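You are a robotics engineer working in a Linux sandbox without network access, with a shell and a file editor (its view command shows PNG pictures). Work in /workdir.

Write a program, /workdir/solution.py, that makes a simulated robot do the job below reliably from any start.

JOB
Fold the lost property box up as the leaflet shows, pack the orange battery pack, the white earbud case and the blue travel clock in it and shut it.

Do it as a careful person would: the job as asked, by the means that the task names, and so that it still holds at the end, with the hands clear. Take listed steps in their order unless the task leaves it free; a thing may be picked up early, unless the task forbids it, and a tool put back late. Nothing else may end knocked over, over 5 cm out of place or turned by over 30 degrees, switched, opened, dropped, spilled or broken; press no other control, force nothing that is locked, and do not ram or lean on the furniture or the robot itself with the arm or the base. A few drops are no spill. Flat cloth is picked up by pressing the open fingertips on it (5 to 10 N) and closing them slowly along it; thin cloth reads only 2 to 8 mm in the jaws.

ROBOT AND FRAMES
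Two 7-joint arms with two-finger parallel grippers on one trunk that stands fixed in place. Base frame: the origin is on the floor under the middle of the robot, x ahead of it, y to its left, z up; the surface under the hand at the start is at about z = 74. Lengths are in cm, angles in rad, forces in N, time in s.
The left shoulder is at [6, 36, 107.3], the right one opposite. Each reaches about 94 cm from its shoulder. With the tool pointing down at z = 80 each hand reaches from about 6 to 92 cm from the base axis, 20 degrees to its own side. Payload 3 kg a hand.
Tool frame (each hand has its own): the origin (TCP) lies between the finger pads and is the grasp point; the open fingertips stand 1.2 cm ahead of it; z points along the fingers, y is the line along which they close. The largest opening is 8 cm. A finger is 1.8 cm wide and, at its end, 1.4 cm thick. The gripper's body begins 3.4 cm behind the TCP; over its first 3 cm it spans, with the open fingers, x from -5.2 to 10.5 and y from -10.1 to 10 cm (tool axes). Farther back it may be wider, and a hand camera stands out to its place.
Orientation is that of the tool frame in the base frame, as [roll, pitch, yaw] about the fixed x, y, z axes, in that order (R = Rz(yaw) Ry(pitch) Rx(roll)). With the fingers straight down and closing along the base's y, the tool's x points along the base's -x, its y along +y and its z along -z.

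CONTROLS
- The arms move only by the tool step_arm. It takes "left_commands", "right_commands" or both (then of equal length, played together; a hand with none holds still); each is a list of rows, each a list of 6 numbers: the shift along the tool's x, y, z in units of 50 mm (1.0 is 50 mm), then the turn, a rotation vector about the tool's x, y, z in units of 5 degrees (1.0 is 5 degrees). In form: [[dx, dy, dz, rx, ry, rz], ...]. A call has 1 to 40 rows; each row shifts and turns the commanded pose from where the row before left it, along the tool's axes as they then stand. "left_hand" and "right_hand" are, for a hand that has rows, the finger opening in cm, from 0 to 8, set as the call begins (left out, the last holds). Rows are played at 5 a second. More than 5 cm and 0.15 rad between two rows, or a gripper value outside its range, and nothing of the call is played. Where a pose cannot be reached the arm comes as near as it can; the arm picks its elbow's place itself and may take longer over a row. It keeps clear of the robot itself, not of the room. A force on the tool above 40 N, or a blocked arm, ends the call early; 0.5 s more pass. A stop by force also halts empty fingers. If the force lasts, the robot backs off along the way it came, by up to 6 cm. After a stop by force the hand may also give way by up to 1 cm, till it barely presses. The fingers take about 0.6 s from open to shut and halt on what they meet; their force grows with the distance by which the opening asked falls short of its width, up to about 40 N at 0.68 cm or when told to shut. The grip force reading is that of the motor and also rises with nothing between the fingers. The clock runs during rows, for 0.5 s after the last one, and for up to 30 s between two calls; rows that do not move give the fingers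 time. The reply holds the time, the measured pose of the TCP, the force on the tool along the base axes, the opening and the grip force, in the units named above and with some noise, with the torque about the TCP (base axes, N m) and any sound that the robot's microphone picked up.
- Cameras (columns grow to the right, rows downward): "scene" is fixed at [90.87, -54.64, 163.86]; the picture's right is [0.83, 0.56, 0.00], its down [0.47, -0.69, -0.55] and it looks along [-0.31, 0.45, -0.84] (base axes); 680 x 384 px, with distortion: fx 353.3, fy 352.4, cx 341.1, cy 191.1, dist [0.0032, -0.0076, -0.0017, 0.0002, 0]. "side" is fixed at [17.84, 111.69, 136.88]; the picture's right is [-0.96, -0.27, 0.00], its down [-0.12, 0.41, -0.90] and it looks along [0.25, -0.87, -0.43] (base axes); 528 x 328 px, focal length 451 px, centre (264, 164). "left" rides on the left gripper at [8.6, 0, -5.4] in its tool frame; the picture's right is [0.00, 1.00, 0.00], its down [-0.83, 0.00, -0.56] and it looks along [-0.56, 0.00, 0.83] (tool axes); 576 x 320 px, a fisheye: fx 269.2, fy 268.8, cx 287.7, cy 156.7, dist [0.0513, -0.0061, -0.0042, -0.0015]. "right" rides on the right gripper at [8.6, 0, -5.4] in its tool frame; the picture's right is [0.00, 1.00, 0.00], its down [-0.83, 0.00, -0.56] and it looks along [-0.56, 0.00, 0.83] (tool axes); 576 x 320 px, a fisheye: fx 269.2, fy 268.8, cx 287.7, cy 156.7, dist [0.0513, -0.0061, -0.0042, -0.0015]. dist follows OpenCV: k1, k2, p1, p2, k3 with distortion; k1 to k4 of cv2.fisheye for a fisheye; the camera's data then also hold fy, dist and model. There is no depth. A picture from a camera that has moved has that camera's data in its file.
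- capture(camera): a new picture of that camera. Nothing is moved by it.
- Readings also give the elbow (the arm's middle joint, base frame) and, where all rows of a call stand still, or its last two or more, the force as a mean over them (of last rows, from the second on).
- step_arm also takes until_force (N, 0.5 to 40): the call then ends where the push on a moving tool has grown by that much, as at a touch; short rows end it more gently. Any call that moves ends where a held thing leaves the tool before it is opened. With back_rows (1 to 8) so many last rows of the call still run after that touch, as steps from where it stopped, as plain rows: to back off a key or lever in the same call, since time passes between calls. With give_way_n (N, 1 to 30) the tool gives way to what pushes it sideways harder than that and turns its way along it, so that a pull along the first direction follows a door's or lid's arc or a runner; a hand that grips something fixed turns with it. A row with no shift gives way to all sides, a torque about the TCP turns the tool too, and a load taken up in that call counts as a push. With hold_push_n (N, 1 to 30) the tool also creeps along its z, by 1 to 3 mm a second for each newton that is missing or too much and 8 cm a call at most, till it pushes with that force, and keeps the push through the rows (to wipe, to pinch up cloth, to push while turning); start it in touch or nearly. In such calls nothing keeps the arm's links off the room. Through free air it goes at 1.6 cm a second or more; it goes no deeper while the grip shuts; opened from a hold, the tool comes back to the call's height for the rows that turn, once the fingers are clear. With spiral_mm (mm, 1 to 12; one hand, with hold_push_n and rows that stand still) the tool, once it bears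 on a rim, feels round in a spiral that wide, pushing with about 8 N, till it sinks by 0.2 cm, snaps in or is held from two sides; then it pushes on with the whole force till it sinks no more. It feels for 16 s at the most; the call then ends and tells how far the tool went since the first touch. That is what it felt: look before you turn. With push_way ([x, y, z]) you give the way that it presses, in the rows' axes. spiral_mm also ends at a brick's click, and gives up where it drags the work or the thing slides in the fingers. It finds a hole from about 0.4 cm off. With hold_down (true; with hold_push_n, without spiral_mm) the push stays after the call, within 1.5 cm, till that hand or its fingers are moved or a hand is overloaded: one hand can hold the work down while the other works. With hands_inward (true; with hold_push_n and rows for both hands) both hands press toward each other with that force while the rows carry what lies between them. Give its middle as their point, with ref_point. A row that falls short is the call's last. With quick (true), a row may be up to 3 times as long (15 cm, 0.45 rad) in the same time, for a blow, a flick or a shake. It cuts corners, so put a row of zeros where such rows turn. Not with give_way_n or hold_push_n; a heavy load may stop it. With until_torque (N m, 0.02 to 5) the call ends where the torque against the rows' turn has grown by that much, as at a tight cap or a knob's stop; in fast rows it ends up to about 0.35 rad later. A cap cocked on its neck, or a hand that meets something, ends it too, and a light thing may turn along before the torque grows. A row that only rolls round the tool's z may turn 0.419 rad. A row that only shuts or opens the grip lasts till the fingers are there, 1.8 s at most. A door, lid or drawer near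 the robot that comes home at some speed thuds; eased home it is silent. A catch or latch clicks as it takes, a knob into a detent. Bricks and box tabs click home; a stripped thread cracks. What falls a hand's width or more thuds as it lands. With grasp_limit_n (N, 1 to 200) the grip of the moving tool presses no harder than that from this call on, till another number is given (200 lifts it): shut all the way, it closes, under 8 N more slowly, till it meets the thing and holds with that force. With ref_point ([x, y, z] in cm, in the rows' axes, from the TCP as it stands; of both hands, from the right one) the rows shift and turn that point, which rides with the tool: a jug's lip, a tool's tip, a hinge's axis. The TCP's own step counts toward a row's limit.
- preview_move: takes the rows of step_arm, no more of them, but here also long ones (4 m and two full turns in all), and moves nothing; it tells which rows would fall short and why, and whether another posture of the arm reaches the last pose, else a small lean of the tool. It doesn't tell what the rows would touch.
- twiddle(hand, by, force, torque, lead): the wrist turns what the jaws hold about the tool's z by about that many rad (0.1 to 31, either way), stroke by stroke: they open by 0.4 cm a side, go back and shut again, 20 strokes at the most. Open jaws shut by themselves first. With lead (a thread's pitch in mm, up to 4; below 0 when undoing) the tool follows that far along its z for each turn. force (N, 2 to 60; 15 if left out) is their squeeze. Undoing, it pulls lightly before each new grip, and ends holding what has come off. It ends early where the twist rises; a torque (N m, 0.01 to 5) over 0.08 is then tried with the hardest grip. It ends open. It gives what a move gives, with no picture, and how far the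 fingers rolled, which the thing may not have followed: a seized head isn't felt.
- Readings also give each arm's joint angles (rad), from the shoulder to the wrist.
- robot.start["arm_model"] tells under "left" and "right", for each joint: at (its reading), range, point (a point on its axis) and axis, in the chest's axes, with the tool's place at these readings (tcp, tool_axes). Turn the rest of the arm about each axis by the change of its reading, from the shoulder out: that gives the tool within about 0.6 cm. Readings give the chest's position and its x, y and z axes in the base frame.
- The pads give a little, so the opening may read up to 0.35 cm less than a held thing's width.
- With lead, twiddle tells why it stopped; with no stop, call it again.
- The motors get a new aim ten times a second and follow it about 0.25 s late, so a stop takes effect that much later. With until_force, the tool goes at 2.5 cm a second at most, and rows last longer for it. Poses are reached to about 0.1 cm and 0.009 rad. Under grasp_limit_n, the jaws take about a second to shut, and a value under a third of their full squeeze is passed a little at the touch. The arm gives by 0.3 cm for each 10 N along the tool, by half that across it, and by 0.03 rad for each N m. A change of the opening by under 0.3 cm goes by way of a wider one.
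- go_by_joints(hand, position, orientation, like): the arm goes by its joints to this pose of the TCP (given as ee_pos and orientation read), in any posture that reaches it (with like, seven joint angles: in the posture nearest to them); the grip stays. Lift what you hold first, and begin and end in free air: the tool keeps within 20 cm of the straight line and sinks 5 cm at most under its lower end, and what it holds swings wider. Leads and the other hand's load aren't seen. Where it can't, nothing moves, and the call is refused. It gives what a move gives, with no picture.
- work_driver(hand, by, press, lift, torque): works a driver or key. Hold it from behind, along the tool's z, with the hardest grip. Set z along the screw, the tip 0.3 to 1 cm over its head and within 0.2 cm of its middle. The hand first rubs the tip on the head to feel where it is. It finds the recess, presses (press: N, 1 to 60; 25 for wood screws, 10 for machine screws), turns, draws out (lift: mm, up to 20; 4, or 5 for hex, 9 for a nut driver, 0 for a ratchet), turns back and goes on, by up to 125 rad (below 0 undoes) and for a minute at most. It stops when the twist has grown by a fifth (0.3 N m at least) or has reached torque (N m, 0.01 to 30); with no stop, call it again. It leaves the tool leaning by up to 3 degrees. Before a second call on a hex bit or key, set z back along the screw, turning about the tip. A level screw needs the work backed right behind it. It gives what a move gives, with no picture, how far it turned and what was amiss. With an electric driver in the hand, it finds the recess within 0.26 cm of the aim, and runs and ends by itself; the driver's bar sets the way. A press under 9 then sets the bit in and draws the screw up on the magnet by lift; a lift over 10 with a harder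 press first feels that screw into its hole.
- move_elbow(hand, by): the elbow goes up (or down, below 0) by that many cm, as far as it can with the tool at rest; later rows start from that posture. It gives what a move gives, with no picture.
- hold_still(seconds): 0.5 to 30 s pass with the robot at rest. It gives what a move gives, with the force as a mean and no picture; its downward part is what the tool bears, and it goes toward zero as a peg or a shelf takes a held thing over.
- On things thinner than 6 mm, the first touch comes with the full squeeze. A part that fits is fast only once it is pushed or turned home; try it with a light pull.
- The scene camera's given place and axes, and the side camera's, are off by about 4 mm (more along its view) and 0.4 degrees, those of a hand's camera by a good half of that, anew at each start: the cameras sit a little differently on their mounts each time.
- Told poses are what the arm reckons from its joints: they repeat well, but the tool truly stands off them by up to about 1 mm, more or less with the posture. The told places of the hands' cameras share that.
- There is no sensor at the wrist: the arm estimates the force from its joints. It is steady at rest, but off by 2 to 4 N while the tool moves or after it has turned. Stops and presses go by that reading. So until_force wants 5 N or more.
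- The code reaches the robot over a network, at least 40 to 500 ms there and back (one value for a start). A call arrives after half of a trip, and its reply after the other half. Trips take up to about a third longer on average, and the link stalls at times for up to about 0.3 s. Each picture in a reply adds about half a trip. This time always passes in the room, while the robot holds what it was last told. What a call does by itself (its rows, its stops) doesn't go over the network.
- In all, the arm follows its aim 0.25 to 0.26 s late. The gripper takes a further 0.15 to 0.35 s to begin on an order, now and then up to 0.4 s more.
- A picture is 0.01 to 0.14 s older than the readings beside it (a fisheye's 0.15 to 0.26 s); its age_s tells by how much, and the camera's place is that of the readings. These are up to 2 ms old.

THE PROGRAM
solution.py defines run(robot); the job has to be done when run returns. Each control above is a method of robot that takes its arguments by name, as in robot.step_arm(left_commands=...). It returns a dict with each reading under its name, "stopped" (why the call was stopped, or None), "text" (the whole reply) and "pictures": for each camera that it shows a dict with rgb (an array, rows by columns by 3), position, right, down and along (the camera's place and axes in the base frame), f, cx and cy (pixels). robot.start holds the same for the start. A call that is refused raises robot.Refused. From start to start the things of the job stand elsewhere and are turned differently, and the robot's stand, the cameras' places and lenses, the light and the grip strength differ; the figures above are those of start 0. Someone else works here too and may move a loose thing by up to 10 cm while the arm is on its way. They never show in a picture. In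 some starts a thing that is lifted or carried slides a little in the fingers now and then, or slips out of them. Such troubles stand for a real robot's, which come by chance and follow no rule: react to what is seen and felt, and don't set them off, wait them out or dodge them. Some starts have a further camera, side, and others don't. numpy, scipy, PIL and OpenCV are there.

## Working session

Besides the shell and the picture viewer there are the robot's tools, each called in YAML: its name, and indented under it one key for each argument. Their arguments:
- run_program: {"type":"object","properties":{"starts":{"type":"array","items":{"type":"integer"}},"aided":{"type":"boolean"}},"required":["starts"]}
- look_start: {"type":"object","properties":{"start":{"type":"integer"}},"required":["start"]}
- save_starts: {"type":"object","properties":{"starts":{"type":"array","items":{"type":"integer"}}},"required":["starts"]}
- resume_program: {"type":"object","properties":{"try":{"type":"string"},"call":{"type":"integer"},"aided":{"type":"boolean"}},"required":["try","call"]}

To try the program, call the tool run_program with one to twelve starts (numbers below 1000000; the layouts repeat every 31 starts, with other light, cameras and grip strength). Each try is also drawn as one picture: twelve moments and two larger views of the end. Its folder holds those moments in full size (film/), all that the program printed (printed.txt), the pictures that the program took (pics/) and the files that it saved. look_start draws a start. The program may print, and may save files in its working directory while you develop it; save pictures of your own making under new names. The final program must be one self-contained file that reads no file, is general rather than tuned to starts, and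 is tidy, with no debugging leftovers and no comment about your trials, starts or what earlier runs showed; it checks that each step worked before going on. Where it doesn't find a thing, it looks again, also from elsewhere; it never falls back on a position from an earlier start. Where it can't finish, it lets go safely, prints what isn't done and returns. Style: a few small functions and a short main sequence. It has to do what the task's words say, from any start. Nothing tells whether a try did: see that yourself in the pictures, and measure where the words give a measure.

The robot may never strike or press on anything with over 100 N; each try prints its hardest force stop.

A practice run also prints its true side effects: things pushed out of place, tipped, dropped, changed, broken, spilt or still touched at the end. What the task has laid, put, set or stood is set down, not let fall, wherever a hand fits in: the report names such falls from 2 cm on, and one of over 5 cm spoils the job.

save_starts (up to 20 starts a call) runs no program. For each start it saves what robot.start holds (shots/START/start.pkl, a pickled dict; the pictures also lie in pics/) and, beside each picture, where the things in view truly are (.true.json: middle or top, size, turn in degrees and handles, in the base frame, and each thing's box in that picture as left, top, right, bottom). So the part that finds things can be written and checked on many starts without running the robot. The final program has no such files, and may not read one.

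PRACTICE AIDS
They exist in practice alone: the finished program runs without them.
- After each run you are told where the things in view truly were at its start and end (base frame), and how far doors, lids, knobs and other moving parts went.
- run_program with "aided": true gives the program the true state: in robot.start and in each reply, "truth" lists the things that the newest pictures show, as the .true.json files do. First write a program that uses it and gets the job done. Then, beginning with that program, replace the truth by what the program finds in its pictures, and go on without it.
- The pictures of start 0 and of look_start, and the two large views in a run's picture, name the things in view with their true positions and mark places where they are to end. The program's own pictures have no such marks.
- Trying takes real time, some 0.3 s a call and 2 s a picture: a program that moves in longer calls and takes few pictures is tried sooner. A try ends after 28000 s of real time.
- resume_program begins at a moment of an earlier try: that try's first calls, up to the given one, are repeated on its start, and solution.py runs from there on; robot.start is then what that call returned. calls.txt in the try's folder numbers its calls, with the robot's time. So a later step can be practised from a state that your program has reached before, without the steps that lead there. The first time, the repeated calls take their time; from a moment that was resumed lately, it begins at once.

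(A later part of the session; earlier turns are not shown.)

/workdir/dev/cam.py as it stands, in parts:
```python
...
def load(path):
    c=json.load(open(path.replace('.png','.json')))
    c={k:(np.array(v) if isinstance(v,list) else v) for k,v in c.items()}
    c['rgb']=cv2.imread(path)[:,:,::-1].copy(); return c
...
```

```bash
cd /workdir; cat dev/dry.py; cat dev/d.sh; cat tmp/t1.py; cat tmp/lay.py; cat dev/mont.py
```

```text
"""Fake robot: replays rows through IK and reports reach, joint margins and arm-arm clearance."""
import numpy as np, pickle, math
from scipy.spatial.transform import Rotation as Rot
S0=pickle.load(open('/workdir/shots/0/start.pkl','rb'))
NULL=0.003; LINK=2.5
CH=np.array([0,0,107.29])
class Arm:
    def __init__(s,h):
        m=S0['arm_model'][h]; s.at=np.array(m['at']); s.lim=np.array(m['range']); s.pt=np.array(m['point'])+CH
        s.ax=np.array(m['axis']); s.ax/=np.linalg.norm(s.ax,axis=1)[:,None]
        s.tcp=np.array(m['tcp'])+CH; s.R0=Rot.from_matrix(np.array(m['tool_axes']).T).as_matrix(); s.q=s.at.copy()
        s.pref=np.array([0,0.2,0,2.0,0,0.9,0])
    def fk(s,q):
        R=np.eye(3); t=np.zeros(3); P=[];A=[]
        Rs=Rot.from_rotvec(s.ax*(q-s.at)[:,None]).as_matrix()
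        for i in range(7):
            P.append(R@s.pt[i]+t); A.append(R@s.ax[i])
            t=t+R@(s.pt[i]-Rs[i]@s.pt[i]); R=R@Rs[i]
        return R@s.tcp+t,R@s.R0,np.array(P),np.array(A)
    def ik(s,p,R,iters=25):
        q=s.q.copy()
        for it in range(iters):
            x,Q,P,A=s.fk(q)
            e=np.r_[(p-x)/30,Rot.from_matrix(R@Q.T).as_rotvec()]
            if it>2 and np.linalg.norm(e)<5e-4: break
            J=np.vstack([np.cross(A,x-P).T/30,A.T])
            Ji=J.T@np.linalg.inv(J@J.T+1e-3*np.eye(6))
            lo=np.maximum(0,0.4-(q-s.lim[:,0])); hi=np.maximum(0,0.4-(s.lim[:,1]-q))
            g=(NULL*np.array([0,0,-q[2],0,-q[4],0,0])+0.5*(lo-hi)) if it<3 else np.zeros(7)
            q=np.clip(q+np.clip(Ji@e+(np.eye(7)-Ji@J)@g,-.3,.3),s.lim[:,0],s.lim[:,1])
        s.q=q; x,Q,P,A=s.fk(q); s.P=P; s.A=A
        return np.linalg.norm(p-x), np.linalg.norm(Rot.from_matrix(R@Q.T).as_rotvec())
def boxes(w):
    return [((-3.2,-10.2,-12.6),(3.2,10.2,-4.6)),((-2.4,-10.2,-4.6),(2.4,10.2,-3.4)),((-5.6,-2.2,-9.5),(-2,2.2,-4.2)),((6.6,-1.5,-7.4),(10.6,1.5,-3.4)),((3,-.7,-11),(8,.7,-6.5)),
            ((-1,w/2,-3.4),(1,w/2+2,1.2)),((-1,-w/2-2,-3.4),(1,-w/2,1.2))]
_c={}
def pts(w):
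    w=round(w,1)
    if w not in _c:
        out=[]
        for lo,hi in boxes(w):
            g=[np.linspace(a,b,max(2,int((b-a)/1.3)+1)) for a,b in zip(lo,hi)]
            G=np.stack(np.meshgrid(*g),-1).reshape(-1,3); out.append(G[(np.isclose(G,lo)|np.isclose(G,hi)).any(1)])
        _c[w]=np.vstack(out)
    return _c[w]
def caps(a,p,R):
    z=R[:,2]; P,A=a.P,a.A; side=-A[5]*np.sign(a.ax[5][1]*a.pt[0][1]); f=A[4]*np.sign(A[4]@(P[4]-P[3])); w=P[4]
    return [(p-z*13,p-z*25,4.8),(p-z*21,w,4.8),(w-side*1,w+side*8.3,4.8),(w+side*8.5,w-f*17+side*5,3.6),(w-f*17,w-f*27,5.8),(w-f*27,P[3],6),(P[3]-A[3]*5,P[3]+A[3]*5,6),(P[3],P[2],6),(P[2],P[0],6.5)]
def links(arms,poses):
    t=np.linspace(0,1,9)[:,None]; S=[]
    for h in ('left','right'):
        c=caps(arms[h],*poses[h]); S.append((np.vstack([A*(1-t)+B*t for A,B,r in c]),np.repeat([r for A,B,r in c],9)))
    D=np.linalg.norm(S[0][0][:,None]-S[1][0][None],axis=2)-S[0][1][:,None]-S[1][1][None]
    i,j=np.unravel_index(D.argmin(),D.shape); return D.min(),(int(i//9),int(j//9))
def sdf(a,p,R,w,X):
    L=(X-p)@R; d=np.full(len(X),99.)
    for lo,hi in boxes(w):
        e=np.maximum(np.array(lo)-L,L-np.array(hi)); d=np.minimum(d,np.linalg.norm(np.maximum(e,0),axis=1)+np.minimum(e.max(1),0))
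    for A,B,r in caps(a,p,R):
        t=np.clip((X-A)@(B-A)/((B-A)@(B-A)),0,1); d=np.minimum(d,np.linalg.norm(X-A-t[:,None]*(B-A),axis=1)-r)
    return d
class Refused(Exception): pass
class Fake:
    Refused=Refused
    def __init__(s,edge=45,start=None,near=2.0,verbose=True):
        st=start or S0
        s.arm={h:Arm(h) for h in ('left','right')}; s.edge=edge; s.n=0; s.near=near; s.tag=''
        s.p={h:(np.array(st[h+'_ee_pos']),Rot.from_euler('xyz',st[h+'_orientation']).as_matrix()) for h in s.arm}
        s.w={h:8.0 for h in s.arm}
        for h in s.arm: s.arm[h].ik(*s.p[h])
        s.start=s.reply()
    def reply(s,stopped=None):
        r={'stopped':stopped,'text':'','pictures':{},'truth':[]}
        for h,(p,R) in s.p.items():
            r.update({h+'_ee_pos':list(p),h+'_orientation':list(Rot.from_matrix(R).as_euler('xyz')),h+'_wrist_force':[0,0,0],h+'_wrist_torque':[0,0,0],h+'_gripper_width':s.w[h],h+'_grasp_force':0,h+'_joint angles':list(s.arm[h].q)})
        return r
    def clearance(s):
        d=99
        for h,o in (('left','right'),('right','left')):
            p,R=s.p[h]
            d=min(d,sdf(s.arm[o],*s.p[o],s.w[o],pts(s.w[h])@R.T+p).min())
        return d
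    def hold_still(s,**k): s.n+=1; return s.reply()
    def capture(s,camera): s.n+=1; return {'pictures':{camera:None},'stopped':None,'text':''}
    def step_arm(s,**k):
        import traceback
        s.n+=1; rows={h:k[h+'_commands'] for h in s.arm if h+'_commands' in k}
        for h in rows:
            if h+'_hand' in k: s.w[h]=k[h+'_hand']
        n=len(next(iter(rows.values()))); assert n<=40
        worst={'links':99,'clear':99,'reach':0,'lim':9,'low':99}; info={}; stopped=None
        for i in range(n):
            for h in rows:
                r=np.array(rows[h][i]); p,R=s.p[h]
                if np.linalg.norm(r[:3])>1.0001 or np.linalg.norm(r[3:])*math.radians(5)>0.15: raise Refused(f'row {i} too long {r.round(2)}')
                p,R=p+R@r[:3]*5,R@Rot.from_rotvec(r[3:]*math.radians(5)).as_matrix()
                X=pts(s.w[h])@R.T+p; on=X[:,0]>s.edge
                low=X[on,2].min()-74 if on.any() else 99
                if 'hold_push_n' in k and low<2: p=p-np.array([0,0,low-0.2])
                if 'until_force' in k and low<0: p=p-np.array([0,0,low]); stopped='touch'; low=0
                s.p[h]=(p,R); e,a=s.arm[h].ik(p,R); q=s.arm[h].q
                m=np.minimum(q-s.arm[h].lim[:,0],s.arm[h].lim[:,1]-q); m[3]=min(m[3],q[3]-0.5)
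                if e+10*a>worst['reach']: worst['reach']=e+10*a; info['reach']=(h,i)
                if m.min()<worst['lim']: worst['lim']=m.min(); info['lim']=(h,i,f'q{m.argmin()+1}={q[m.argmin()]:.2f}')
                if low<worst['low']: worst['low']=low; info['low']=(h,i)
            c,pair=links(s.arm,s.p)
            if c<worst['links']: worst['links']=c; info['links']=(i,pair)
            c=s.clearance()
            if c<worst['clear']: worst['clear']=c; info['clear']=i
            if stopped: break
        msg=[f'{k}={worst[k]:.2f}{info[k] if isinstance(info[k],tuple) else (info[k],)}/{n}' for k,bad in (('links',worst['links']<LINK),('clear',worst['clear']<s.near),('reach',worst['reach']>0.15),('lim',worst['lim']<0.12),('low',worst['low']<-0.6)) if bad]
        if msg:
            where=[f'{f.name}:{f.lineno}' for f in traceback.extract_stack()[:-1] if f.name not in ('call','play','go','<module>','_play','move')][-2:]
            print(f'DRY[{s.n}]',*where,*msg)
        return s.reply(stopped)
#!/bin/bash
cd /workdir; cat dev/lib0.py dev/steps.py dev/e1.py > solution.py
one(){ python3 - $1 <<'PY'
import sys; sys.path.insert(0,'dev'); sys.path.insert(0,'.')
import dry, solution as S
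S.DRY=True; m=1
for edge in (int(sys.argv[1]),):
    print('edge',edge,'m',m); S.run(dry.Fake(edge),S.Box((edge+9,4),S.Y*m),edge)
PY
}
one 35 > tmp/d1.txt 2>&1 & one 53 > tmp/d2.txt 2>&1; wait; cat tmp/d1.txt tmp/d2.txt
import sys,json,glob,pickle,time
exec(''.join(open(f'src/{n}.py').read() for n in ('a_head','b_arms','c_see')))
np.set_printoptions(precision=2,suppress=True,linewidth=200)
for k in map(int,sys.argv[1:]):
    S=pickle.load(open(f'shots/{k}/start.pkl','rb')); T={}
    for f in glob.glob(f'shots/{k}/pics/*.true.json'):
        t=json.load(open(f)); t=t if isinstance(t,list) else t['things']; T.update({x['name']:x for x in t})
    t0=time.time()
    hv=[View(S['pictures'][h],tool=(vec(*S[h+'_ee_pos']),Rotation.from_euler('xyz',S[h+'_orientation']).as_matrix())) for h in HANDS]
    fixed=[View(S['pictures'][h]) for h in ('scene','side')]
    edge=find_edge(hv+fixed[:1])
    res=[fit_box(hv,search_box(hv,{},np.arange(-48,49,4)+c),{},list(PANELS)) for c in (90,270)]
    box,sh=max(res,key=lambda r:r[1]); b=T['lost property box']
    out=f"{k} e={edge:.1f} ends={find_end(hv[0],1,edge):.0f},{find_end(hv[1],-1,edge):.0f} d={box.origin[:2]-b['centre'][:2]} {wrap(box.course-b['yaw']+90):.1f} sh={res[0][1]:.2f},{res[1][1]:.2f}"
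    for n in THINGS:
        m,p,a=min((find_thing(v,n,(edge-2,edge+50),(-75,80)) for v in hv),key=lambda r:r[0])
        out+=f" | {n[0]} {m:.1f}"+(f" {np.linalg.norm(p[:2]-T[n]['centre'][:2]):.1f} {wrap(a-T[n]['yaw'],0,90):.0f}" if p is not None and n in T else '')
    print(out,f'{time.time()-t0:.1f}s')
import sys,json,glob,pickle,numpy as np,cv2,math
sys.path.insert(0,'dev'); import cam
rows=[]; ims=[]
for k in range(31):
    T={}
    for f in glob.glob(f'shots/{k}/pics/*.true.json'):
        t=json.load(open(f)); t=t if isinstance(t,list) else t['things']
        T.update({x['name']:x for x in t})
    S=pickle.load(open(f'shots/{k}/start.pkl','rb'))
    prof=[]
    for n,c in S['pictures'].items():
        c={a:(np.array(b) if isinstance(b,list) else b) for a,b in c.items()}
        o=cam.ortho(c,[0,0,74],np.array([0,1.,0]),np.array([1.,0,0]),(-60,60),(25,65),4).astype(np.float32)
        ok=(o.sum(2)>0); g=np.log(cv2.GaussianBlur(o,(0,0),1)+8); d=np.linalg.norm(g[4:]-g[:-4],axis=2)*(ok[4:]&ok[:-4])
        prof.append(np.minimum(d,0.25).mean(1))
    p=np.sum(prof,0); e=25.5+p.argmax()/4
    b=T['lost property box']; f=lambda n:(f"({T[n]['centre'][0]:.0f},{T[n]['centre'][1]:.0f},{T[n]['centre'][2]-74:.1f})" if n in T else '-')
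    print(k,f"e={e:.1f}",b['centre'][:2],round((b['yaw']+360)%360-180),b['size'][0],'O',f('orange battery pack'),'W',f('white earbud case'),'B',f('blue travel clock'),'L',f('box leaflet'),T.get('box leaflet',{}).get('yaw'),[n for n in T if not n.startswith('lost') and n not in('orange battery pack','white earbud case','blue travel clock','box leaflet')],'side' in S['pictures'],np.round(S['left_ee_pos']),np.round(S['right_ee_pos']))
import sys,glob,cv2,numpy as np
# usage: mont.py rundir pattern cols scale [x0 y0 x1 y1]
d,pat,cols,sc=sys.argv[1],sys.argv[2],int(sys.argv[3]),float(sys.argv[4])
if not d.startswith('runs'): d=sorted(glob.glob(f'runs/{d}*'))[-1] if d!='last' else sorted(glob.glob('runs/*'))[-1]
fs=[]
for p in pat.split(','): fs+=[f for f in sorted(glob.glob(f'{d}/{p}.png')) if '000_' not in f]
ims=[]
for f in fs:
    im=cv2.imread(f)
    if len(sys.argv)>5:
        x0,y0,x1,y1=map(int,sys.argv[5:9]); im=im[y0:y1,x0:x1]
    im=np.clip(im*min(2.0,230/np.percentile(im,98)),0,255).astype(np.uint8)
    im=cv2.resize(im,None,fx=sc,fy=sc,interpolation=cv2.INTER_CUBIC)
    cv2.putText(im,f.split('/')[-1][:-4],(3,14),0,.5,(0,255,255),1); ims.append(im)
H=max(i.shape[0] for i in ims); W=max(i.shape[1] for i in ims)
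ims=[cv2.copyMakeBorder(i,0,H-i.shape[0],0,W-i.shape[1],0) for i in ims]
while len(ims)%cols: ims.append(ims[0]*0)
out=np.vstack([np.hstack(ims[i:i+cols]) for i in range(0,len(ims),cols)])
cv2.imwrite('tmp/a.png',out); print(d,len(fs),out.shape)
```

```bash
cd /workdir; cat dev/steps.py; cat dev/e1.py; cat dev/e1_lid.py; cat dev/lib0.py
```

```text
def tbox(b):
    if DRY: return b.B
    for c in (None,'scene','side'):
        if c: b.cap(c)
        t={x['name'][18:]:x for x in b.truth if x['name'].startswith('lost')}
        if '' in t: break
    c=V(*t['']['centre']); a=math.radians(t['']['yaw']); ev=V(math.sin(a),-math.cos(a),0)
    return Box(c,ev)
def still(b,h,n): return [b.cmd[h]]*n
def wait(b,s): b.call('hold_still',seconds=s)
def hold(b,B,h,u,v,R,force=25):
    b.go(h,raised(b,h),B.T(u,v,9,R),grip=0)
    b.go(h,B.T(u,v,1.0,R))
    b.play({h:still(b,h,4)},hold_push_n=force,hold_down=True,push_way=list(R.T@-Z))
def raised(b,h,height=9):
    p,R=b.cmd[h]; return (V(p[0],p[1],max(p[2],74+height)),R)
def rest(b,B,hands=None):
    hands=hands or HANDS
    b.play({h:b.way(h,raised(b,h),B.T(2,27 if h==B.F else -27,14,B.R())) for h in hands})
def drag(b,B,T):
    spots={B.F:(2,11),B.K:(2,-22)}
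    b.play({h:b.way(h,B.T(*s,6,B.R()),B.T(*s,0.8,B.R())) for h,s in spots.items()},grip=0)
    a0=math.atan2(B.v[1],B.v[0]); a1=math.atan2(T.v[1],T.v[0])
    n=int(max(np.linalg.norm(B.P(*s,0)-T.P(*s,0)) for s in spots.values())/0.8)+2
    paths={h:[] for h in spots}
    b.play({h:b.way(h,B.T(*s,-0.1,B.R()),step=0.1) for h,s in spots.items()},keep=True)
    for k in list(np.linspace(0,1,n)):
        a=a0+(a1-a0)*k; C=Box(B.o+(T.o-B.o)*k,(math.cos(a),math.sin(a)))
        for h,s in spots.items(): paths[h].append(C.T(*s,-0.1,C.R()))
    b.play(paths,keep=True); show(b,T,'left','dragged')
    b.play({h:b.way(h,b.cmd[h][0]+Z*3) for h in spots})
    b.B=T
def tr(b,name,key='now'):
    return next((x[key] for x in b.truth if x['name'].endswith(name)),np.nan)
class Edge:
    """A panel's hinge point, its outward direction and the tool that works on it."""
    def __init__(s,B,u,v,out,length,cam,lv=0):
        s.lv=lv; s.B=B; s.u,s.v=u,v; s.e=V(cos(out),sin(out)); s.L=length; s.cam=cam
        s.loc=V(-0.9*cos(out-cam),0,1.2)
    def P(s,d,h,lean=0,shift=0):
        q=V(s.u,s.v)+s.e*d+V(-s.e[1],s.e[0])*shift
        return s.B.T(*q,h,s.B.R(s.cam,*(s.e*lean+(0,s.lv))),s.loc)
    def arc(s,t,r,lean=0,shift=0): return s.P(r*cos(t)+0.1*sin(t),0.1+r*sin(t)-0.1*cos(t),lean,shift)
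def under(b,h,E,lean=25):
    L=E.L
    b.go(h,raised(b,h),E.P(L+1.5,9,lean),E.P(L+1.5,-2.3,lean),E.P(L-0.8,-2.3,lean),grip=0)
def plain(B,v=0): return Box(B.P(0,v,0),B.v*B.m)
def reverse_lift(b,W,half,L,wf,wn,top):
    b.play({'left':b.way('left',raised(b,'left'),W.T(-10,wn+10,13,W.R(90))),'right':b.way('right',raised(b,'right'),W.T(10,wf-6,11,W.R(230)))})
    E=Edge(W,half,wn,180,2*half+L,0); under(b,'left',E); r=E.L-0.8
    hold(b,W,'right',half+L/2+0.1,wf,W.R(250,lu=10,lv=-8))
    ts=np.linspace(-4,top,14)
    b.go('left',*[E.arc(t,r,25) for t in ts]); wait(b,3); show(b,W,'left','reverse')
    b.go('left',*[E.arc(t,r,25) for t in ts[::-1][:10]],E.P(E.L+3,2,25))
    b.go('right',b.cmd['right'][0]+Z*2.5,step=0.3)
    b.play({h:b.way(h,raised(b,h)) for h in HANDS}); show(b,W,'left','free')
def crease(b,h,E,over,shift=0,scoop=False,end=10):
    L=E.L; P=lambda d,z: E.P(d,z,end*np.clip(1-d/(L-1.3),0,1),shift)
    arc=lambda t,r=L-1.2: P(r*cos(t)+0.1*sin(t),0.1+r*sin(t)-0.1*cos(t))
    if scoop:
        under(b,h,E)
        b.go(h,*[E.arc(t,L-0.8-0.4*max(t,0)/90,25-(25-end)*max(t,0)/90,shift*max(t,0)/90) for t in np.arange(-15,91,15)],step=1.5)
    else:
        b.go(h,raised(b,h),P(L+0.8,9),P(L+0.8,0.45),grip=0)
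        b.go(h,*[P((L-0.1)*cos(t),max(0.45,L*sin(t)-1.1)) for t in np.arange(15,86,10)],step=1.5)
    b.go(h,*[arc(t) for t in np.linspace(90,over,9)],step=1.0)
    wait(b,5); show(b,E.B,h,'over')
    b.go(h,*[arc(t) for t in np.linspace(over,70,7)],P(L-1.3,L-1),P(L-1.3,9),step=1.5); show(b,E.B,h,'   free')
def fold_side(b,B,s,over=160):
    W=plain(B); K,F=HANDS[::s]
    b.play({F:b.way(F,raised(b,F),W.T(15*s,-11*s,11,W.R(90+90*s))),K:b.way(K,raised(b,K),W.T(-7*s,12*s,11,W.R(180-90*s)))})
    hold(b,W,K,-7*s,6*s,W.R(180-90*s,lu=12*s,lv=13*s))
    crease(b,F,Edge(W,9.6*s,-7.3*s,90-90*s,5.2,90+90*s,-3*s),over,0,s<0)
    b.play({F:b.way(F,W.T(3+9*s,-20*s,12,W.R(135+45*s))),K:b.way(K,raised(b,K),W.T(-4*s,16*s,12,W.R()))})
def pinch_side(b,B,h,s,v,tilt=5):
    R=B.R(90 if v>0 else 270,lu=tilt*s,lv=22*np.sign(v))
    P=lambda z: B.T(s*(9.6+(z-0.1)*tan(tilt)),v,z,R)
    b.go(h,raised(b,h),P(9),grip=4.5); b.go(h,P(3.2))
    b.grip(h,0,5)
def let_go(b,h,w=4):
    b.grip(h,w,4); b.go(h,raised(b,h,10))
def ear(b,B,su,sv,over=142,keep=False):
    h,o=(B.F,B.K) if sv>0 else (B.K,B.F)
    def xy(t,n,a=4.0):
        return su*(9.85-a*sin(t)+n*cos(t)), sv*(8.23-0.2+a*cos(t)+n*sin(t))
    cam=180-sv*70; R=B.R(cam,lv=10*sv)
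    sup=lambda t: 0.1+0.9*abs((x:=cos(cam)*su*cos(t)+sin(cam)*sv*sin(t)))+1.8*math.sqrt(max(0,1-x*x))
    b.go(h,raised(b,h),B.T(*xy(0,4),9,R),grip=0)
    pinch_side(b,B,o,su,-5.8*sv)
    b.go(h,B.T(*xy(0,4),3,R))
    b.go(h,*[B.T(*xy(t,sup(t)),3,R) for t in np.linspace(0,over,13)],step=1.2)
    wait(b,5)
    b.go(h,*[B.T(*xy(t,sup(t)+0.3),3,R) for t in np.linspace(over,55,7)],step=1.5)
    b.go(h,raised(b,h))
    let_go(b,o)
    show(b,B,h,'   ear')
def turned(pose,point,axis,deg):
    Q=rot(axis,deg); return (point+Q@(pose[0]-point),Q@pose[1])
def tilt_path(b,B,h,s,deg):
    base=b.cmd[h]; axis=np.cross(B.u*s,Z)
    return [turned(base,B.P(-9.6*s,0,0),axis,t) for t in np.linspace(0,deg,8)]
def front_wall(b,B):
    F,K=B.F,B.K; E=Edge(B,7,8.45,90,10.65,90); L=E.L
    b.go(F,raised(b,F),E.P(L+3,10,28),E.P(L+3,2.6,28),grip=0)
    pinch_side(b,B,K,1,-5.8,0)
    up=tilt_path(b,B,K,1,18); b.play({K:up}); b.cap('side'); show(b,B,K,'tilted')
    b.go(F,E.P(L-1.2,2.6,28))
    b.play({K:up[::-1]}); show(b,B,F,'scooped')
    b.go(F,*[E.arc(t,9.75-0.5*t/90,28-10*t/90) for t in np.arange(22,93,7)],step=1.5)
    wait(b,3); show(b,B,F,'up')
    b.go(F,E.P(9,9,10),step=1.5); show(b,B,F,'free')
def roll(b,B):
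    F=B.F
    P=lambda v,z,l,w: B.T(-1,v,z,B.R(lv=l),(0,(w-0.4)/2,1.2))
    b.go(F,B.T(4,21,13,B.R(90)),P(26,11,20,5.6),P(26,3.3,43,5.6),grip=5.6)
    for q in ((18,3.3,43),(15,4.6,43),(12,4.8,43),(10,4.5,43),(8.65,4.2,43),(8.65,3.9,31),(8.65,3.6,20)):
        b.go(F,P(*q,5.6),step=1.0,turn=4)
    b.cap('side')
    for q in ((8.65,3.1,15,5.1),(8.65,2.6,10,4.6),(8.65,2.2,7,4.0),(8.65,1.9,5,3.4),(8.65,1.9,2,2.6),(8.6,1.9,0,1.8),(8.6,1.9,0,1.1)):
        b.play({F:line(b.cmd[F],P(*q),n=3)+[P(*q)]},q[3],grasp_limit_n=25)
    b.grip(F,0); show(b,B,F,'shut'); pass
    let_go(b,F,3); show(b,B,F,'free')
def move_box(b,B,T,hands,up=0.15):
    a=math.degrees(math.atan2(np.cross(B.v,T.v)[2],B.v@T.v))
    n=int(max(np.linalg.norm(T.o-B.o)/2,abs(a)/2))+2
    def at(h,k):
        p,R=turned(b.cmd[h],B.o,Z,a*k); return p+(T.o-B.o)*k+Z*up*min(1,5*k,5-5*k),R
    b.play({h:[at(h,(1-cos(180*k/n))/2) for k in range(1,n+1)] for h in hands}); b.B=T
def pinch_front(b,B,u=4):
    F=B.F; R=B.R()
    b.go(F,raised(b,F),B.T(u,8.2,9,R),grip=4); b.go(F,B.T(u,8.2,3,R)); b.grip(F,0,5,grasp_limit_n=200)
def back_wall(b,B):
    F,K=B.F,B.K; E=Edge(B,4,-8.45,270,25.95,270); L=E.L
    b.go(K,raised(b,K,12),E.P(L+3,12,28),E.P(L+3,2.6,28),grip=0)
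    up=tilt_path(b,B,F,1,18); b.play({F:up}); b.cap('scene'); show(b,B,F,'tilted')
    b.go(K,E.P(L-1.2,2.6,28))
    b.play({F:up[::-1]}); show(b,B,K,'scooped')
    arc=lambda t: E.arc(t,L-1.3-1.2*(t/90),28+14*t/90)
    b.go(K,*[arc(t) for t in np.linspace(10,98,10)],step=2); wait(b,2); look(b); show(b,B,K,'raised')
    b.go(K,*[arc(t) for t in np.linspace(98,25,8)],E.P(30,11,35),E.P(30,26,30),step=2); look(b); show(b,B,K,'free')
def flap(b,B,a0=48):
    K=B.K
    def P(a,beta,r=2.8):
        return B.T(0,-8.45-21.35*cos(a)-r*cos(a+beta),0.1+21.35*sin(a)+r*sin(a+beta),B.R(lv=a+beta-90))
    b.go(K,P(a0,0,8),grip=8); b.go(K,P(a0,0)); b.grip(K,0,5); look(b); show(b,B,K,'pinched')
    b.go(K,*[P(a0+(2-a0)*k,120*k) for k in np.linspace(0,1,12)]); wait(b,5); look(b); show(b,B,K,'over')
    b.go(K,*[P(2,t) for t in (105,90,75)]); b.grip(K,5); b.go(K,P(2,75,9),raised(b,K,14)); look(b); show(b,B,K,'free')
def wings(b,B,over=160):
    reverse_lift(b,plain(B,-23.45),9.2,4.5,-2,2,39)
    W=plain(tbox(b),-23.45)
    b.play({'right':b.way('right',W.T(15,-8,12,W.R())),'left':b.way('left',raised(b,'left',12),W.T(-12,8,12,W.R(100)))})
    hold(b,W,'left',-8,3.7,W.R(150,-15,-4))
    crease(b,'right',Edge(W,9.2,-2.8,0,4.5,180,-5),over)
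    b.play({'right':b.way('right',W.T(12,-10,13,W.R(260))),'left':b.way('left',raised(b,'left',12),W.T(-15,8,12,W.R(60)))})
    W=plain(tbox(b),-23.45)
    hold(b,W,'right',6.2,-3.4,W.R(340,0,-1.5))
    crease(b,'left',Edge(W,-9.2,2.8,180,4.5,0,9),over,0,True)
    b.play({'right':b.way('right',raised(b,'right',12),W.T(6,-18,14,W.R(240))),'left':b.way('left',raised(b,'left',12),W.T(-4,18,14,W.R(90)))})
def look(b):
    if DRY: return
    t={}
    for c in ('side','scene'):
        b.cap(c); t.update({x['name']:x for x in b.truth})
    b.truth=list(t.values())

def near_wing(b,W,over=160):
    F,K=W.F,W.K
    b.play({K:b.way(K,raised(b,K,13),W.T(4,-10,14,W.R(230)),W.T(-9,-10,14,W.R(300))),F:b.way(F,raised(b,F,12),W.T(0,14,13,W.R(120)),W.T(6.5,9,12,W.R(100,4,8)))})
    hold(b,W,F,6.5,7.5,W.R(100,4,9))
    crease(b,K,Edge(W,-9.2,-3,180,4.5,0,-2),over,0,True,19)
def pick(b,h,name):
    b.cap('scene'); t=next(x for x in b.truth if x['name']==name)
    c=V(*t['centre']); a=(t['yaw']+90)%180+90
    W=Box(c,Y); R=W.R(a)
    b.go(h,raised(b,h,14),W.T(0,0,12,R),grip=7); b.go(h,W.T(0,0,0.7,R)); b.grip(h,0,5)
    b.go(h,raised(b,h,11)); return b.last[h+'_gripper_width']
def pack(b,B,h,name,u,v):
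    w=pick(b,h,name)
    b.go(h,B.T(u,v,9,B.R()),B.T(u,v,2.5,B.R())); b.go(h,B.T(u,v,1.2,B.R()),step=0.3); b.grip(h,w+0.9,4); show(b,B,h,name)
    b.go(h,raised(b,h,11))
def chain(al,r,off=0,bw=None):
    a=min(90,0.76*al) if bw is None else bw
    return V(-8.45-5.23*cos(a)-r*cos(al)-off*sin(al),0.1+5.23*sin(a)+r*sin(al)-off*cos(al))
def shut(b,B,up=72):
    F,K=B.F,B.K
    def pinch(al,r=2.9):
        fl=np.interp(al,[2,30],[88,68])
        return B.T(0,*(chain(al,16.2)+r*V(-cos(al+fl),sin(al+fl))),B.R(lv=al+fl-90),(0,0,0))
    def top(al,r,off=0.1):
        return B.T(np.interp(al,[130,157],[0,2]),*chain(al,r,off),B.R(270,np.interp(al,[130,157,167,175],[0,6,6,-4]),-np.interp(al,[100,150,167,180],[42,33,28,16])),(-0.9,0,1.2))
    def front(al,fl,r,lean=36): return B.T(-5,*(chain(al,16.2)+r*V(-cos(al+fl),sin(al+fl))+0.1*V(-sin(al+fl),-cos(al+fl))),B.R(90,-8,lean),(-0.9,0,1.2))
    b.go(K,raised(b,K,14),B.T(0,-60,18,B.R(230,lv=-10)),grip=0)
    b.go(F,raised(b,F,14),pinch(2,12),grip=8); b.go(F,pinch(2)); b.grip(F,0,5); show(b,B,F,'pinched')
    b.go(F,*[pinch(t) for t in np.linspace(2,up,12)]); look(b); show(b,B,F,'raised')
    b.go(K,top(up,10,12),top(up,10,0.3))
    b.grip(F,3); b.go(F,pinch(up,10)); look(b); show(b,B,F,'handed')
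    block=lambda d: B.T(0,8.65+d,4.2,B.R(90,lv=30),(-0.9,0,1.2))
    b.go(F,B.T(0,14,22,B.R(135,lv=30)),B.T(0,14,12,B.R(90,lv=30)),block(3),block(0),grip=7)
    b.go(K,*[top(t,10+2*(t-up)/(100-up)) for t in np.linspace(up,100,5)],step=2); look(b); show(b,B,K,'upright')
    b.go(K,*[top(t,12+(t-100)/35) for t in np.linspace(100,135,6)],step=2); look(b); show(b,B,K,'135')
    b.go(F,block(5)); b.go(F,B.T(-5,18,10,B.R(90,-8,36)),grip=0)
    b.go(K,*[top(t,13) for t in np.linspace(135,157,6)],step=2); look(b); show(b,B,K,'157')
    b.go(F,front(157,35,3.3),*[front(157,t,3.3) for t in np.linspace(45,110,7)],step=1); look(b); show(b,B,F,'tucked')
    ts=np.linspace(157,167,6)
    b.play({K:[top(t,13) for t in ts],F:[front(t,110-(t-157),3.3-0.13*(t-157)) for t in ts]}); look(b); show(b,B,F,'entered')
    b.go(F,b.cmd[F][0]+B.D(0,12,6))
    b.go(K,*[top(t,13) for t in np.linspace(167,180,12)]); wait(b,3); look(b); show(b,B,K,'home')
    b.go(K,b.cmd[K][0]+Z*2,step=0.3); b.go(K,b.cmd[K][0]+B.D(0,-25,10)); look(b); show(b,B,K,'free'); wait(b,20); look(b); show(b,B,K,'later')
def run(robot,B=None,edge=36):
    b=Bot(robot); b.B=B; B=tbox(b); F,K=B.F,B.K
    HIDE.extend(['Ef+','Ef-','S+','S-'])
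    def top(al,r,off=0.1):
        return B.T(np.interp(al,[130,157],[0,2]),*chain(al,r,off),B.R(270,np.interp(al,[130,157,167,175],[0,6,6,-4]),-np.interp(al,[100,150,167,180],[42,33,28,16])),(-0.9,0,1.2))
    def tip(v,h): return B.T(-5,v,h,B.R(90,-8,36),(-0.9,0,1.2))
    b.go(F,tip(11,9.8),tip(9,9.2),tip(7.5,8.6),tip(6.2,8.4),step=0.7); look(b); show(b,B,F,'tucked')
    ts=np.linspace(157,168,8)
    b.play({K:[top(t,13) for t in ts],F:[tip(np.interp(t,[157,164,168],[6.2,6.6,7.1]),np.interp(t,[157,164,168],[8.4,7.3,7.0])) for t in ts]}); look(b); show(b,B,F,'entered')
    b.go(F,b.cmd[F][0]+B.D(0,12,6)); look(b); show(b,B,K,'F gone')
    b.go(K,*[top(t,13) for t in np.linspace(168,176,8)]); look(b); show(b,B,K,'176')
    b.go(K,b.cmd[K][0]+Z*2,step=0.3); b.go(K,b.cmd[K][0]+B.D(0,-25,10)); wait(b,5); look(b); show(b,B,K,'free')
    R=B.R(90)
    b.go(F,B.T(0,14,13,R),B.T(0,6.3,10,R),B.T(0,6.3,7.5,R))
    b.go(F,B.T(0,6.3,5.0,R),step=0.12,until_force=8); look(b); show(b,B,F,'touch')
    b.play({F:still(b,F,15)},hold_push_n=12); look(b); show(b,B,F,'home')
    b.go(F,b.cmd[F][0]+Z*2,step=0.3); b.go(F,B.T(0,30,20,R)); look(b); show(b,B,K,'free'); wait(b,30); wait(b,30); look(b); show(b,B,K,'later')
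def run(robot,B=None,edge=36):
    b=Bot(robot); b.B=B; B=tbox(b)
    HIDE.extend(['Ef+','Ef-','FW','IW','WT','S+','S-','Eb+','Eb-'])
    back_wall(b,B)
    flap(b,B,42)
    let_go(b,B.F); B=tbox(b); look(b); show(b,B,B.F,'let go')
    wings(b,B)
    look(b); show(b,B,B.F,'end')
import numpy as np, cv2, math, time, pickle
from scipy.spatial.transform import Rotation as Rot

def V(*a): return np.array(a, float)
def unit(v): v=np.asarray(v,float); return v/np.linalg.norm(v)
def rot(axis, deg): return Rot.from_rotvec(unit(axis)*math.radians(deg)).as_matrix()
X,Y,Z=np.eye(3)
DOWN=np.diag([-1.,1,-1])
def frame(z,y):
    z=unit(z); y=unit(y-z*np.dot(y,z)); return np.column_stack([np.cross(y,z),y,z])

np.set_printoptions(suppress=True,linewidth=200)
HANDS=('left','right'); DRY=False; QUIET=False; HIDE=[]
def line(a,b,step=3.0,turn=7.0,n=None):
    rv=Rot.from_matrix(a[1].T@b[1]).as_rotvec()
    n=n or max(1,math.ceil(np.linalg.norm(b[0]-a[0])/step),math.ceil(math.degrees(np.linalg.norm(rv))/turn))
    return [(a[0]+(b[0]-a[0])*k/n, a[1]@Rot.from_rotvec(rv*k/n).as_matrix()) for k in range(1,n+1)]
def to_rows(start,path):
    p,R=start; out=[]
    for q,S in path:
        out.append([float(v) for v in np.r_[R.T@(q-p)/5, Rot.from_matrix(R.T@S).as_rotvec()/math.radians(5)]])
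        p,R=q,S
    return out
class Bot:
    def __init__(s, robot):
        s.r=robot; s.last=robot.start; s.n=0; s.truth=robot.start.get('truth')
        if 'left_ee_pos' not in s.last: s.call('hold_still',seconds=0.5)
        s.cmd={h:s.pose(h) for h in HANDS}
    def pose(s,h):
        return V(*s.last[h+'_ee_pos']), Rot.from_euler('xyz',s.last[h+'_orientation']).as_matrix()
    def force(s,h): return V(*s.last[h+'_wrist_force'])
    def call(s,name,**kw):
        r=getattr(s.r,name)(**kw); s.n+=1
        if 'left_ee_pos' in r: s.last=r
        if 'truth' in r: s.truth=r['truth']
        return r
    def play(s,paths,grip=None,keep=False,**kw):
        n=max(len(p) for p in paths.values())
        paths={h:p+[p[-1]]*(n-len(p)) for h,p in paths.items()}
        for i in range(0,n,40):
            a={h+'_commands':to_rows(s.cmd[h],p[i:i+40]) for h,p in paths.items()}
            if grip is not None:
                for h in paths: a[h+'_hand']=grip[h] if isinstance(grip,dict) else grip
            r=s.call('step_arm',**a,**kw)
            extra=[l for l in r['text'].split('\n') if l and not l.startswith(('time','left_','right_','chest','left joints allow','right joints allow'))]
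            extra=[l for l in extra if 'touch' not in l and 'as much as was asked' not in l and 'stops so far' not in l]
            if extra and not QUIET: print(f'  !![{s.n}]',' | '.join(extra)[:260])
            if 'out of reach' in r['text']: print('   q',r['left_joint angles'],r['right_joint angles']); raise SystemExit
            bad=bool(r['stopped'])
            for h,p in paths.items():
                s.cmd[h]=p[i:i+40][-1]
                if not bad and 'hold_push_n' not in kw and np.linalg.norm(s.cmd[h][0]-s.pose(h)[0])>1.3: print('  !! short',h,(s.cmd[h][0]-s.pose(h)[0]).round(1))
                if bad or not (keep or i+40<n): s.cmd[h]=s.pose(h)
            if bad: break
        return r
    def way(s,h,*poses,step=3.0,turn=7.0):
        a=s.cmd[h]; out=[]
        for q in poses:
            if not isinstance(q,tuple): q=(np.asarray(q,float),a[1])
            seg=line(a,q,step,turn)
            prev=seg[-2] if len(seg)>1 else a
            if np.linalg.norm(prev[0]-q[0])>1.2:
                f=line(prev,q,n=10); seg=seg[:-1]+[f[5],f[8],f[9]]
            out+=seg; a=q
        return out
    def go(s,h,*poses,grip=None,step=3.0,turn=7.0,**kw):
        return s.play({h:s.way(h,*poses,step=step,turn=turn)},grip,**kw)
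    def grip(s,h,w,n=4,**kw): return s.play({h:[s.cmd[h]]*n},w,**kw)
    def cap(s,c):
        return s.call('capture',camera=c)['pictures'][c]

class Box:
    def __init__(s,o,ev):
        s.o=V(o[0],o[1],74.0); s.v=unit(V(ev[0],ev[1],0)); s.u=np.cross(s.v,Z)*np.sign(s.v[1]); s.M=np.column_stack([s.u,s.v,Z])
        s.F,s.K=HANDS if s.v[1]>0 else HANDS[::-1]; s.m=np.sign(s.v[1])
    def P(s,u,v,h): return s.o+s.M@V(u,v,h)
    def D(s,u,v,h): return s.M@V(u,v,h)
    def inv(s,p): return s.M.T@(np.asarray(p)-s.o)
    def R(s,cam=180,lu=0,lv=0):
        z=-unit(s.D(tan(lu),tan(lv),1)); x=s.D(cos(cam),sin(cam),0); x=unit(x-z*(x@z))
        return np.column_stack([x,np.cross(z,x),z])
    def T(s,u,v,h,R,loc=(0,0,1.2)): return (s.P(u,v,h)-R@(V(*loc)*V(1,s.m,1)),R)
def sin(a): return math.sin(math.radians(a))
def cos(a): return math.cos(math.radians(a))
def tan(a): return math.tan(math.radians(a))
def true_box(truth):
    t={x['name']:x for x in truth}
    b=t['lost property box']; a=math.radians(b['yaw'])
    return Box(b['centre'],V(math.sin(a),-math.cos(a),0))
SHORT={'left side':'S+','right side':'S-','left front ear':'Ef+','right front ear':'Ef-','left back ear':'Eb+','right back ear':'Eb-','front wall':'FW','wall top':'WT','inner wall':'IW','back wall':'BW','lid':'LID','lid flap':'FL','left lid wing':'W+','right lid wing':'W-'}
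def angles(r):
    out=[]
    for x in r.get('truth') or []:
        if 'now' in x and abs(x['now'])>1.5 and SHORT[x['name'][18:]] not in HIDE: out.append(f"{SHORT[x['name'][18:]]}={x['now']:.0f}")
        if x['name']=='lost property box': out.append(f"box={x['centre'][0]},{x['centre'][1]},{x['yaw']:.0f}"+(f",z{x['centre'][2]},t{x.get('tilt')}" if x.get('tilt') else ''))
    return ' '.join(sorted(out))
def show(b,B,h,tag=''):
    if DRY: return
    r=b.last; o='left' if h=='right' else 'right'
    print(f"[{b.n}] {tag} {h[0]} p={B.inv(b.pose(h)[0]).round(2)} F={(B.M.T@b.force(h)).round(1)} w={r[h+'_gripper_width']} oF={(B.M.T@b.force(o)).round().astype(int)} {angles({'truth':b.truth})}")
def tip_pose(point,R,local):
    return (np.asarray(point)-R@np.asarray(local,float),R)
```

View /workdir/start0/pics/000_scene.png

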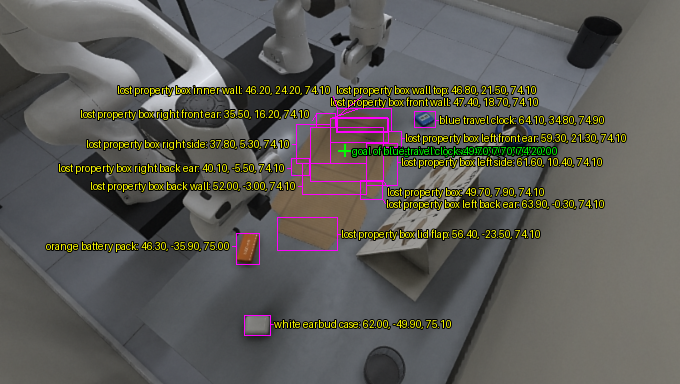

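```bash
cd /workdir; python3 - <<'E'
import json,glob,numpy as np
for k in range(31):
    T={}
    for f in glob.glob(f'shots/{k}/pics/*.true.json'):
        t=json.load(open(f)); t=t if isinstance(t,list) else t['things']; T.update({x['name']:x for x in t})
    if k==0:
        for n,x in T.items():
            if not n.startswith('lost property box '): print(x)
        print(T['lost property box front wall'])
    it=[T[n] for n in ('orange battery pack','white earbud case','blue travel clock') if n in T]
    d=min(np.linalg.norm(np.array(a['centre'][:2])-b['centre'][:2]) for i,a in enumerate(it) for b in it[:i])
    L=T.get('box leaflet')
    print(k,round(d,1),[(round(x['centre'][0]),round(x['centre'][1]),round(x['yaw'])) for x in it],L and (L['centre'],L['yaw']),[ (n,x['centre']) for n,x in T.items() if not n.startswith(('lost','orange','white ear','blue tra','box leaf'))])
E
```

```text
{'name': 'lost property box', 'centre': [49.7, 7.9, 74.1], 'size': [19.2, 16.9, 0.2], 'yaw': -168.0, 'tilt': 0, 'foot_top_z': [74.0, 74.2], 'box': [96, -14, 280, 167]}
{'name': 'orange battery pack', 'centre': [46.3, -35.9, 75.0], 'size': [8.2, 4.2, 2.0], 'yaw': 118.0, 'tilt': 0, 'foot_top_z': [74.0, 76.0], 'box': [-30, 74, -3, 123]}
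{'name': 'white earbud case', 'centre': [62.0, -49.9, 75.1], 'size': [5.8, 4.4, 2.2], 'yaw': -145.0, 'tilt': 0, 'foot_top_z': [74.0, 76.2], 'box': [-25, 157, -6, 184]}
{'name': 'blue travel clock', 'centre': [64.1, 34.8, 74.9], 'size': [5.2, 5.2, 1.8], 'yaw': 67.0, 'tilt': 0, 'foot_top_z': [74.0, 75.8], 'box': [370, 165, 418, 205]}
{'name': 'lost property box front wall', 'centre': [47.4, 18.7, 74.1], 'moves': 'turns', 'axis': [0.98, 0.21, 0.0], 'pivot': [47.9, 16.1, 74.1], 'now': -0.0, 'shut_open': [90.0, 0.0], 'box': [229, -25, 320, 144]}
0 21.0 [(46, -36, 118), (62, -50, -145), (64, 35, 67)] None []
1 15.7 [(60, -35, 73), (75, -41, 143), (61, 41, 138)] None []
2 29.2 [(57, -34, -115), (86, -32, -90), (69, 43, 88)] None []
3 20.9 [(68, -28, 176), (48, -24, 12), (64, 48, -63)] None []
4 23.4 [(78, -30, 101), (55, -34, -54), (62, 34, -132)] None []
5 10.6 [(62, -33, -149), (53, -28, -90), (70, 38, 2)] None []
6 13.1 [(67, -50, -17), (72, -38, 125), (62, 26, -118)] None []
7 12.4 [(77, -26, -4), (73, -38, -81), (63, 42, -10)] None []
8 12.4 [(56, -20, -177), (58, -33, 160), (73, 41, 104)] None []
9 13.3 [(63, -29, -27), (76, -32, 41), (57, 38, 130)] None []
10 13.7 [(54, -37, 149), (47, -25, -121), (68, 42, 166)] None []
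11 20.2 [(53, -29, 49), (73, -27, 166), (66, 40, 88)] None []
12 26.7 [(58, -30, -75), (80, -45, -130), (67, 46, -138)] None []
13 13.7 [(60, -30, -68), (74, -32, -146), (52, 36, -6)] None []
14 15.5 [(48, -43, 84), (64, -41, 87), (66, 21, 47)] None []
15 14.2 [(62, -46, 65), (52, -35, 31), (84, 32, -176)] None []
16 18.3 [(68, -22, 1), (84, -15, -4), (66, 54, 109)] None []
17 14.1 [(57, -20, -45), (46, -11, -26), (63, 53, -34)] None []
18 21.0 [(64, -37, 108), (84, -44, 118), (70, 37, -164)] None []
19 17.4 [(63, -27, 130), (46, -21, 141), (49, 51, 51)] None []
20 16.0 [(60, -41, 115), (73, -31, -78), (63, 34, 160)] None []
21 26.9 [(53, -26, -113), (76, -40, 144), (64, 36, 149)] None []
22 10.8 [(80, -40, 87), (76, -50, -176), (63, 19, 110)] None []
23 13.4 [(66, -32, -96), (62, -45, 113), (75, 38, -145)] None []
24 21.9 [(49, -30, 27), (69, -21, -138), (62, 52, 64)] None []
25 24.8 [(88, -27, 22), (63, -30, -163), (58, 43, -101)] None []
26 12.2 [(86, -37, -130), (82, -49, -31), (52, 25, 57)] None []
27 19.8 [(62, -20, -73), (82, -20, -133), (75, 56, 52)] None []
28 22.0 [(56, -36, 110), (78, -36, -127), (56, 40, -80)] None []
29 15.8 [(72, -40, 43), (81, -52, 26), (53, 16, -35)] ([92.3, 0.4, 87.3], -82.0) []
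30 14.5 [(54, -28, 59), (68, -32, 0), (69, 49, -54)] None []
```

```bash
cd /workdir; ls runs/031_start0 runs/031_start0/pics | head -20; tail -5 runs/031_start0/calls.txt; python3 -c "
import pickle;S=pickle.load(open('shots/0/start.pkl','rb'));print(S.keys());print({k:(v if k!='rgb' else v.shape) for k,v in S['pictures']['left'].items()})"
```

```text
runs/031_start0:
calls.txt
film
film.png
pics
printed.txt
solution.py

runs/031_start0/pics:
289_scene.json
289_scene.png
291_side.json
291_side.png
292_scene.json
292_scene.png
294_side.json
294_side.png
295_scene.json
295_scene.png
297_side.json
268 653.0 s capture
269 683.8 s hold_still
270 714.4 s hold_still
271 714.6 s capture
272 714.8 s capture
dict_keys(['stopped', 'text', 'time', 'left_ee_pos', 'left_orientation', 'left_wrist_force', 'left_wrist_torque', 'left_gripper_width', 'left_grasp_force', 'left_joint angles', 'left_elbow', 'right_ee_pos', 'right_orientation', 'right_wrist_force', 'right_wrist_torque', 'right_gripper_width', 'right_grasp_force', 'right_joint angles', 'right_elbow', 'chest position', 'chest axes', 'pictures', 'arm_model'])
{'position': array([ 39.22,  19.32, 103.55]), 'right': array([-8.e-04,  1.e+00, -8.e-04]), 'down': array([0.8272, 0.0011, 0.5619]), 'along': array([ 5.619e-01, -2.000e-04, -8.272e-01]), 'f': 269.2, 'cx': 287.7, 'cy': 156.7, 'fy': 268.8, 'dist': array([ 0.0513, -0.0061, -0.0042, -0.0015]), 'model': 'fisheye', 'age_s': 0.212, 'rgb': (320, 576, 3)}
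```

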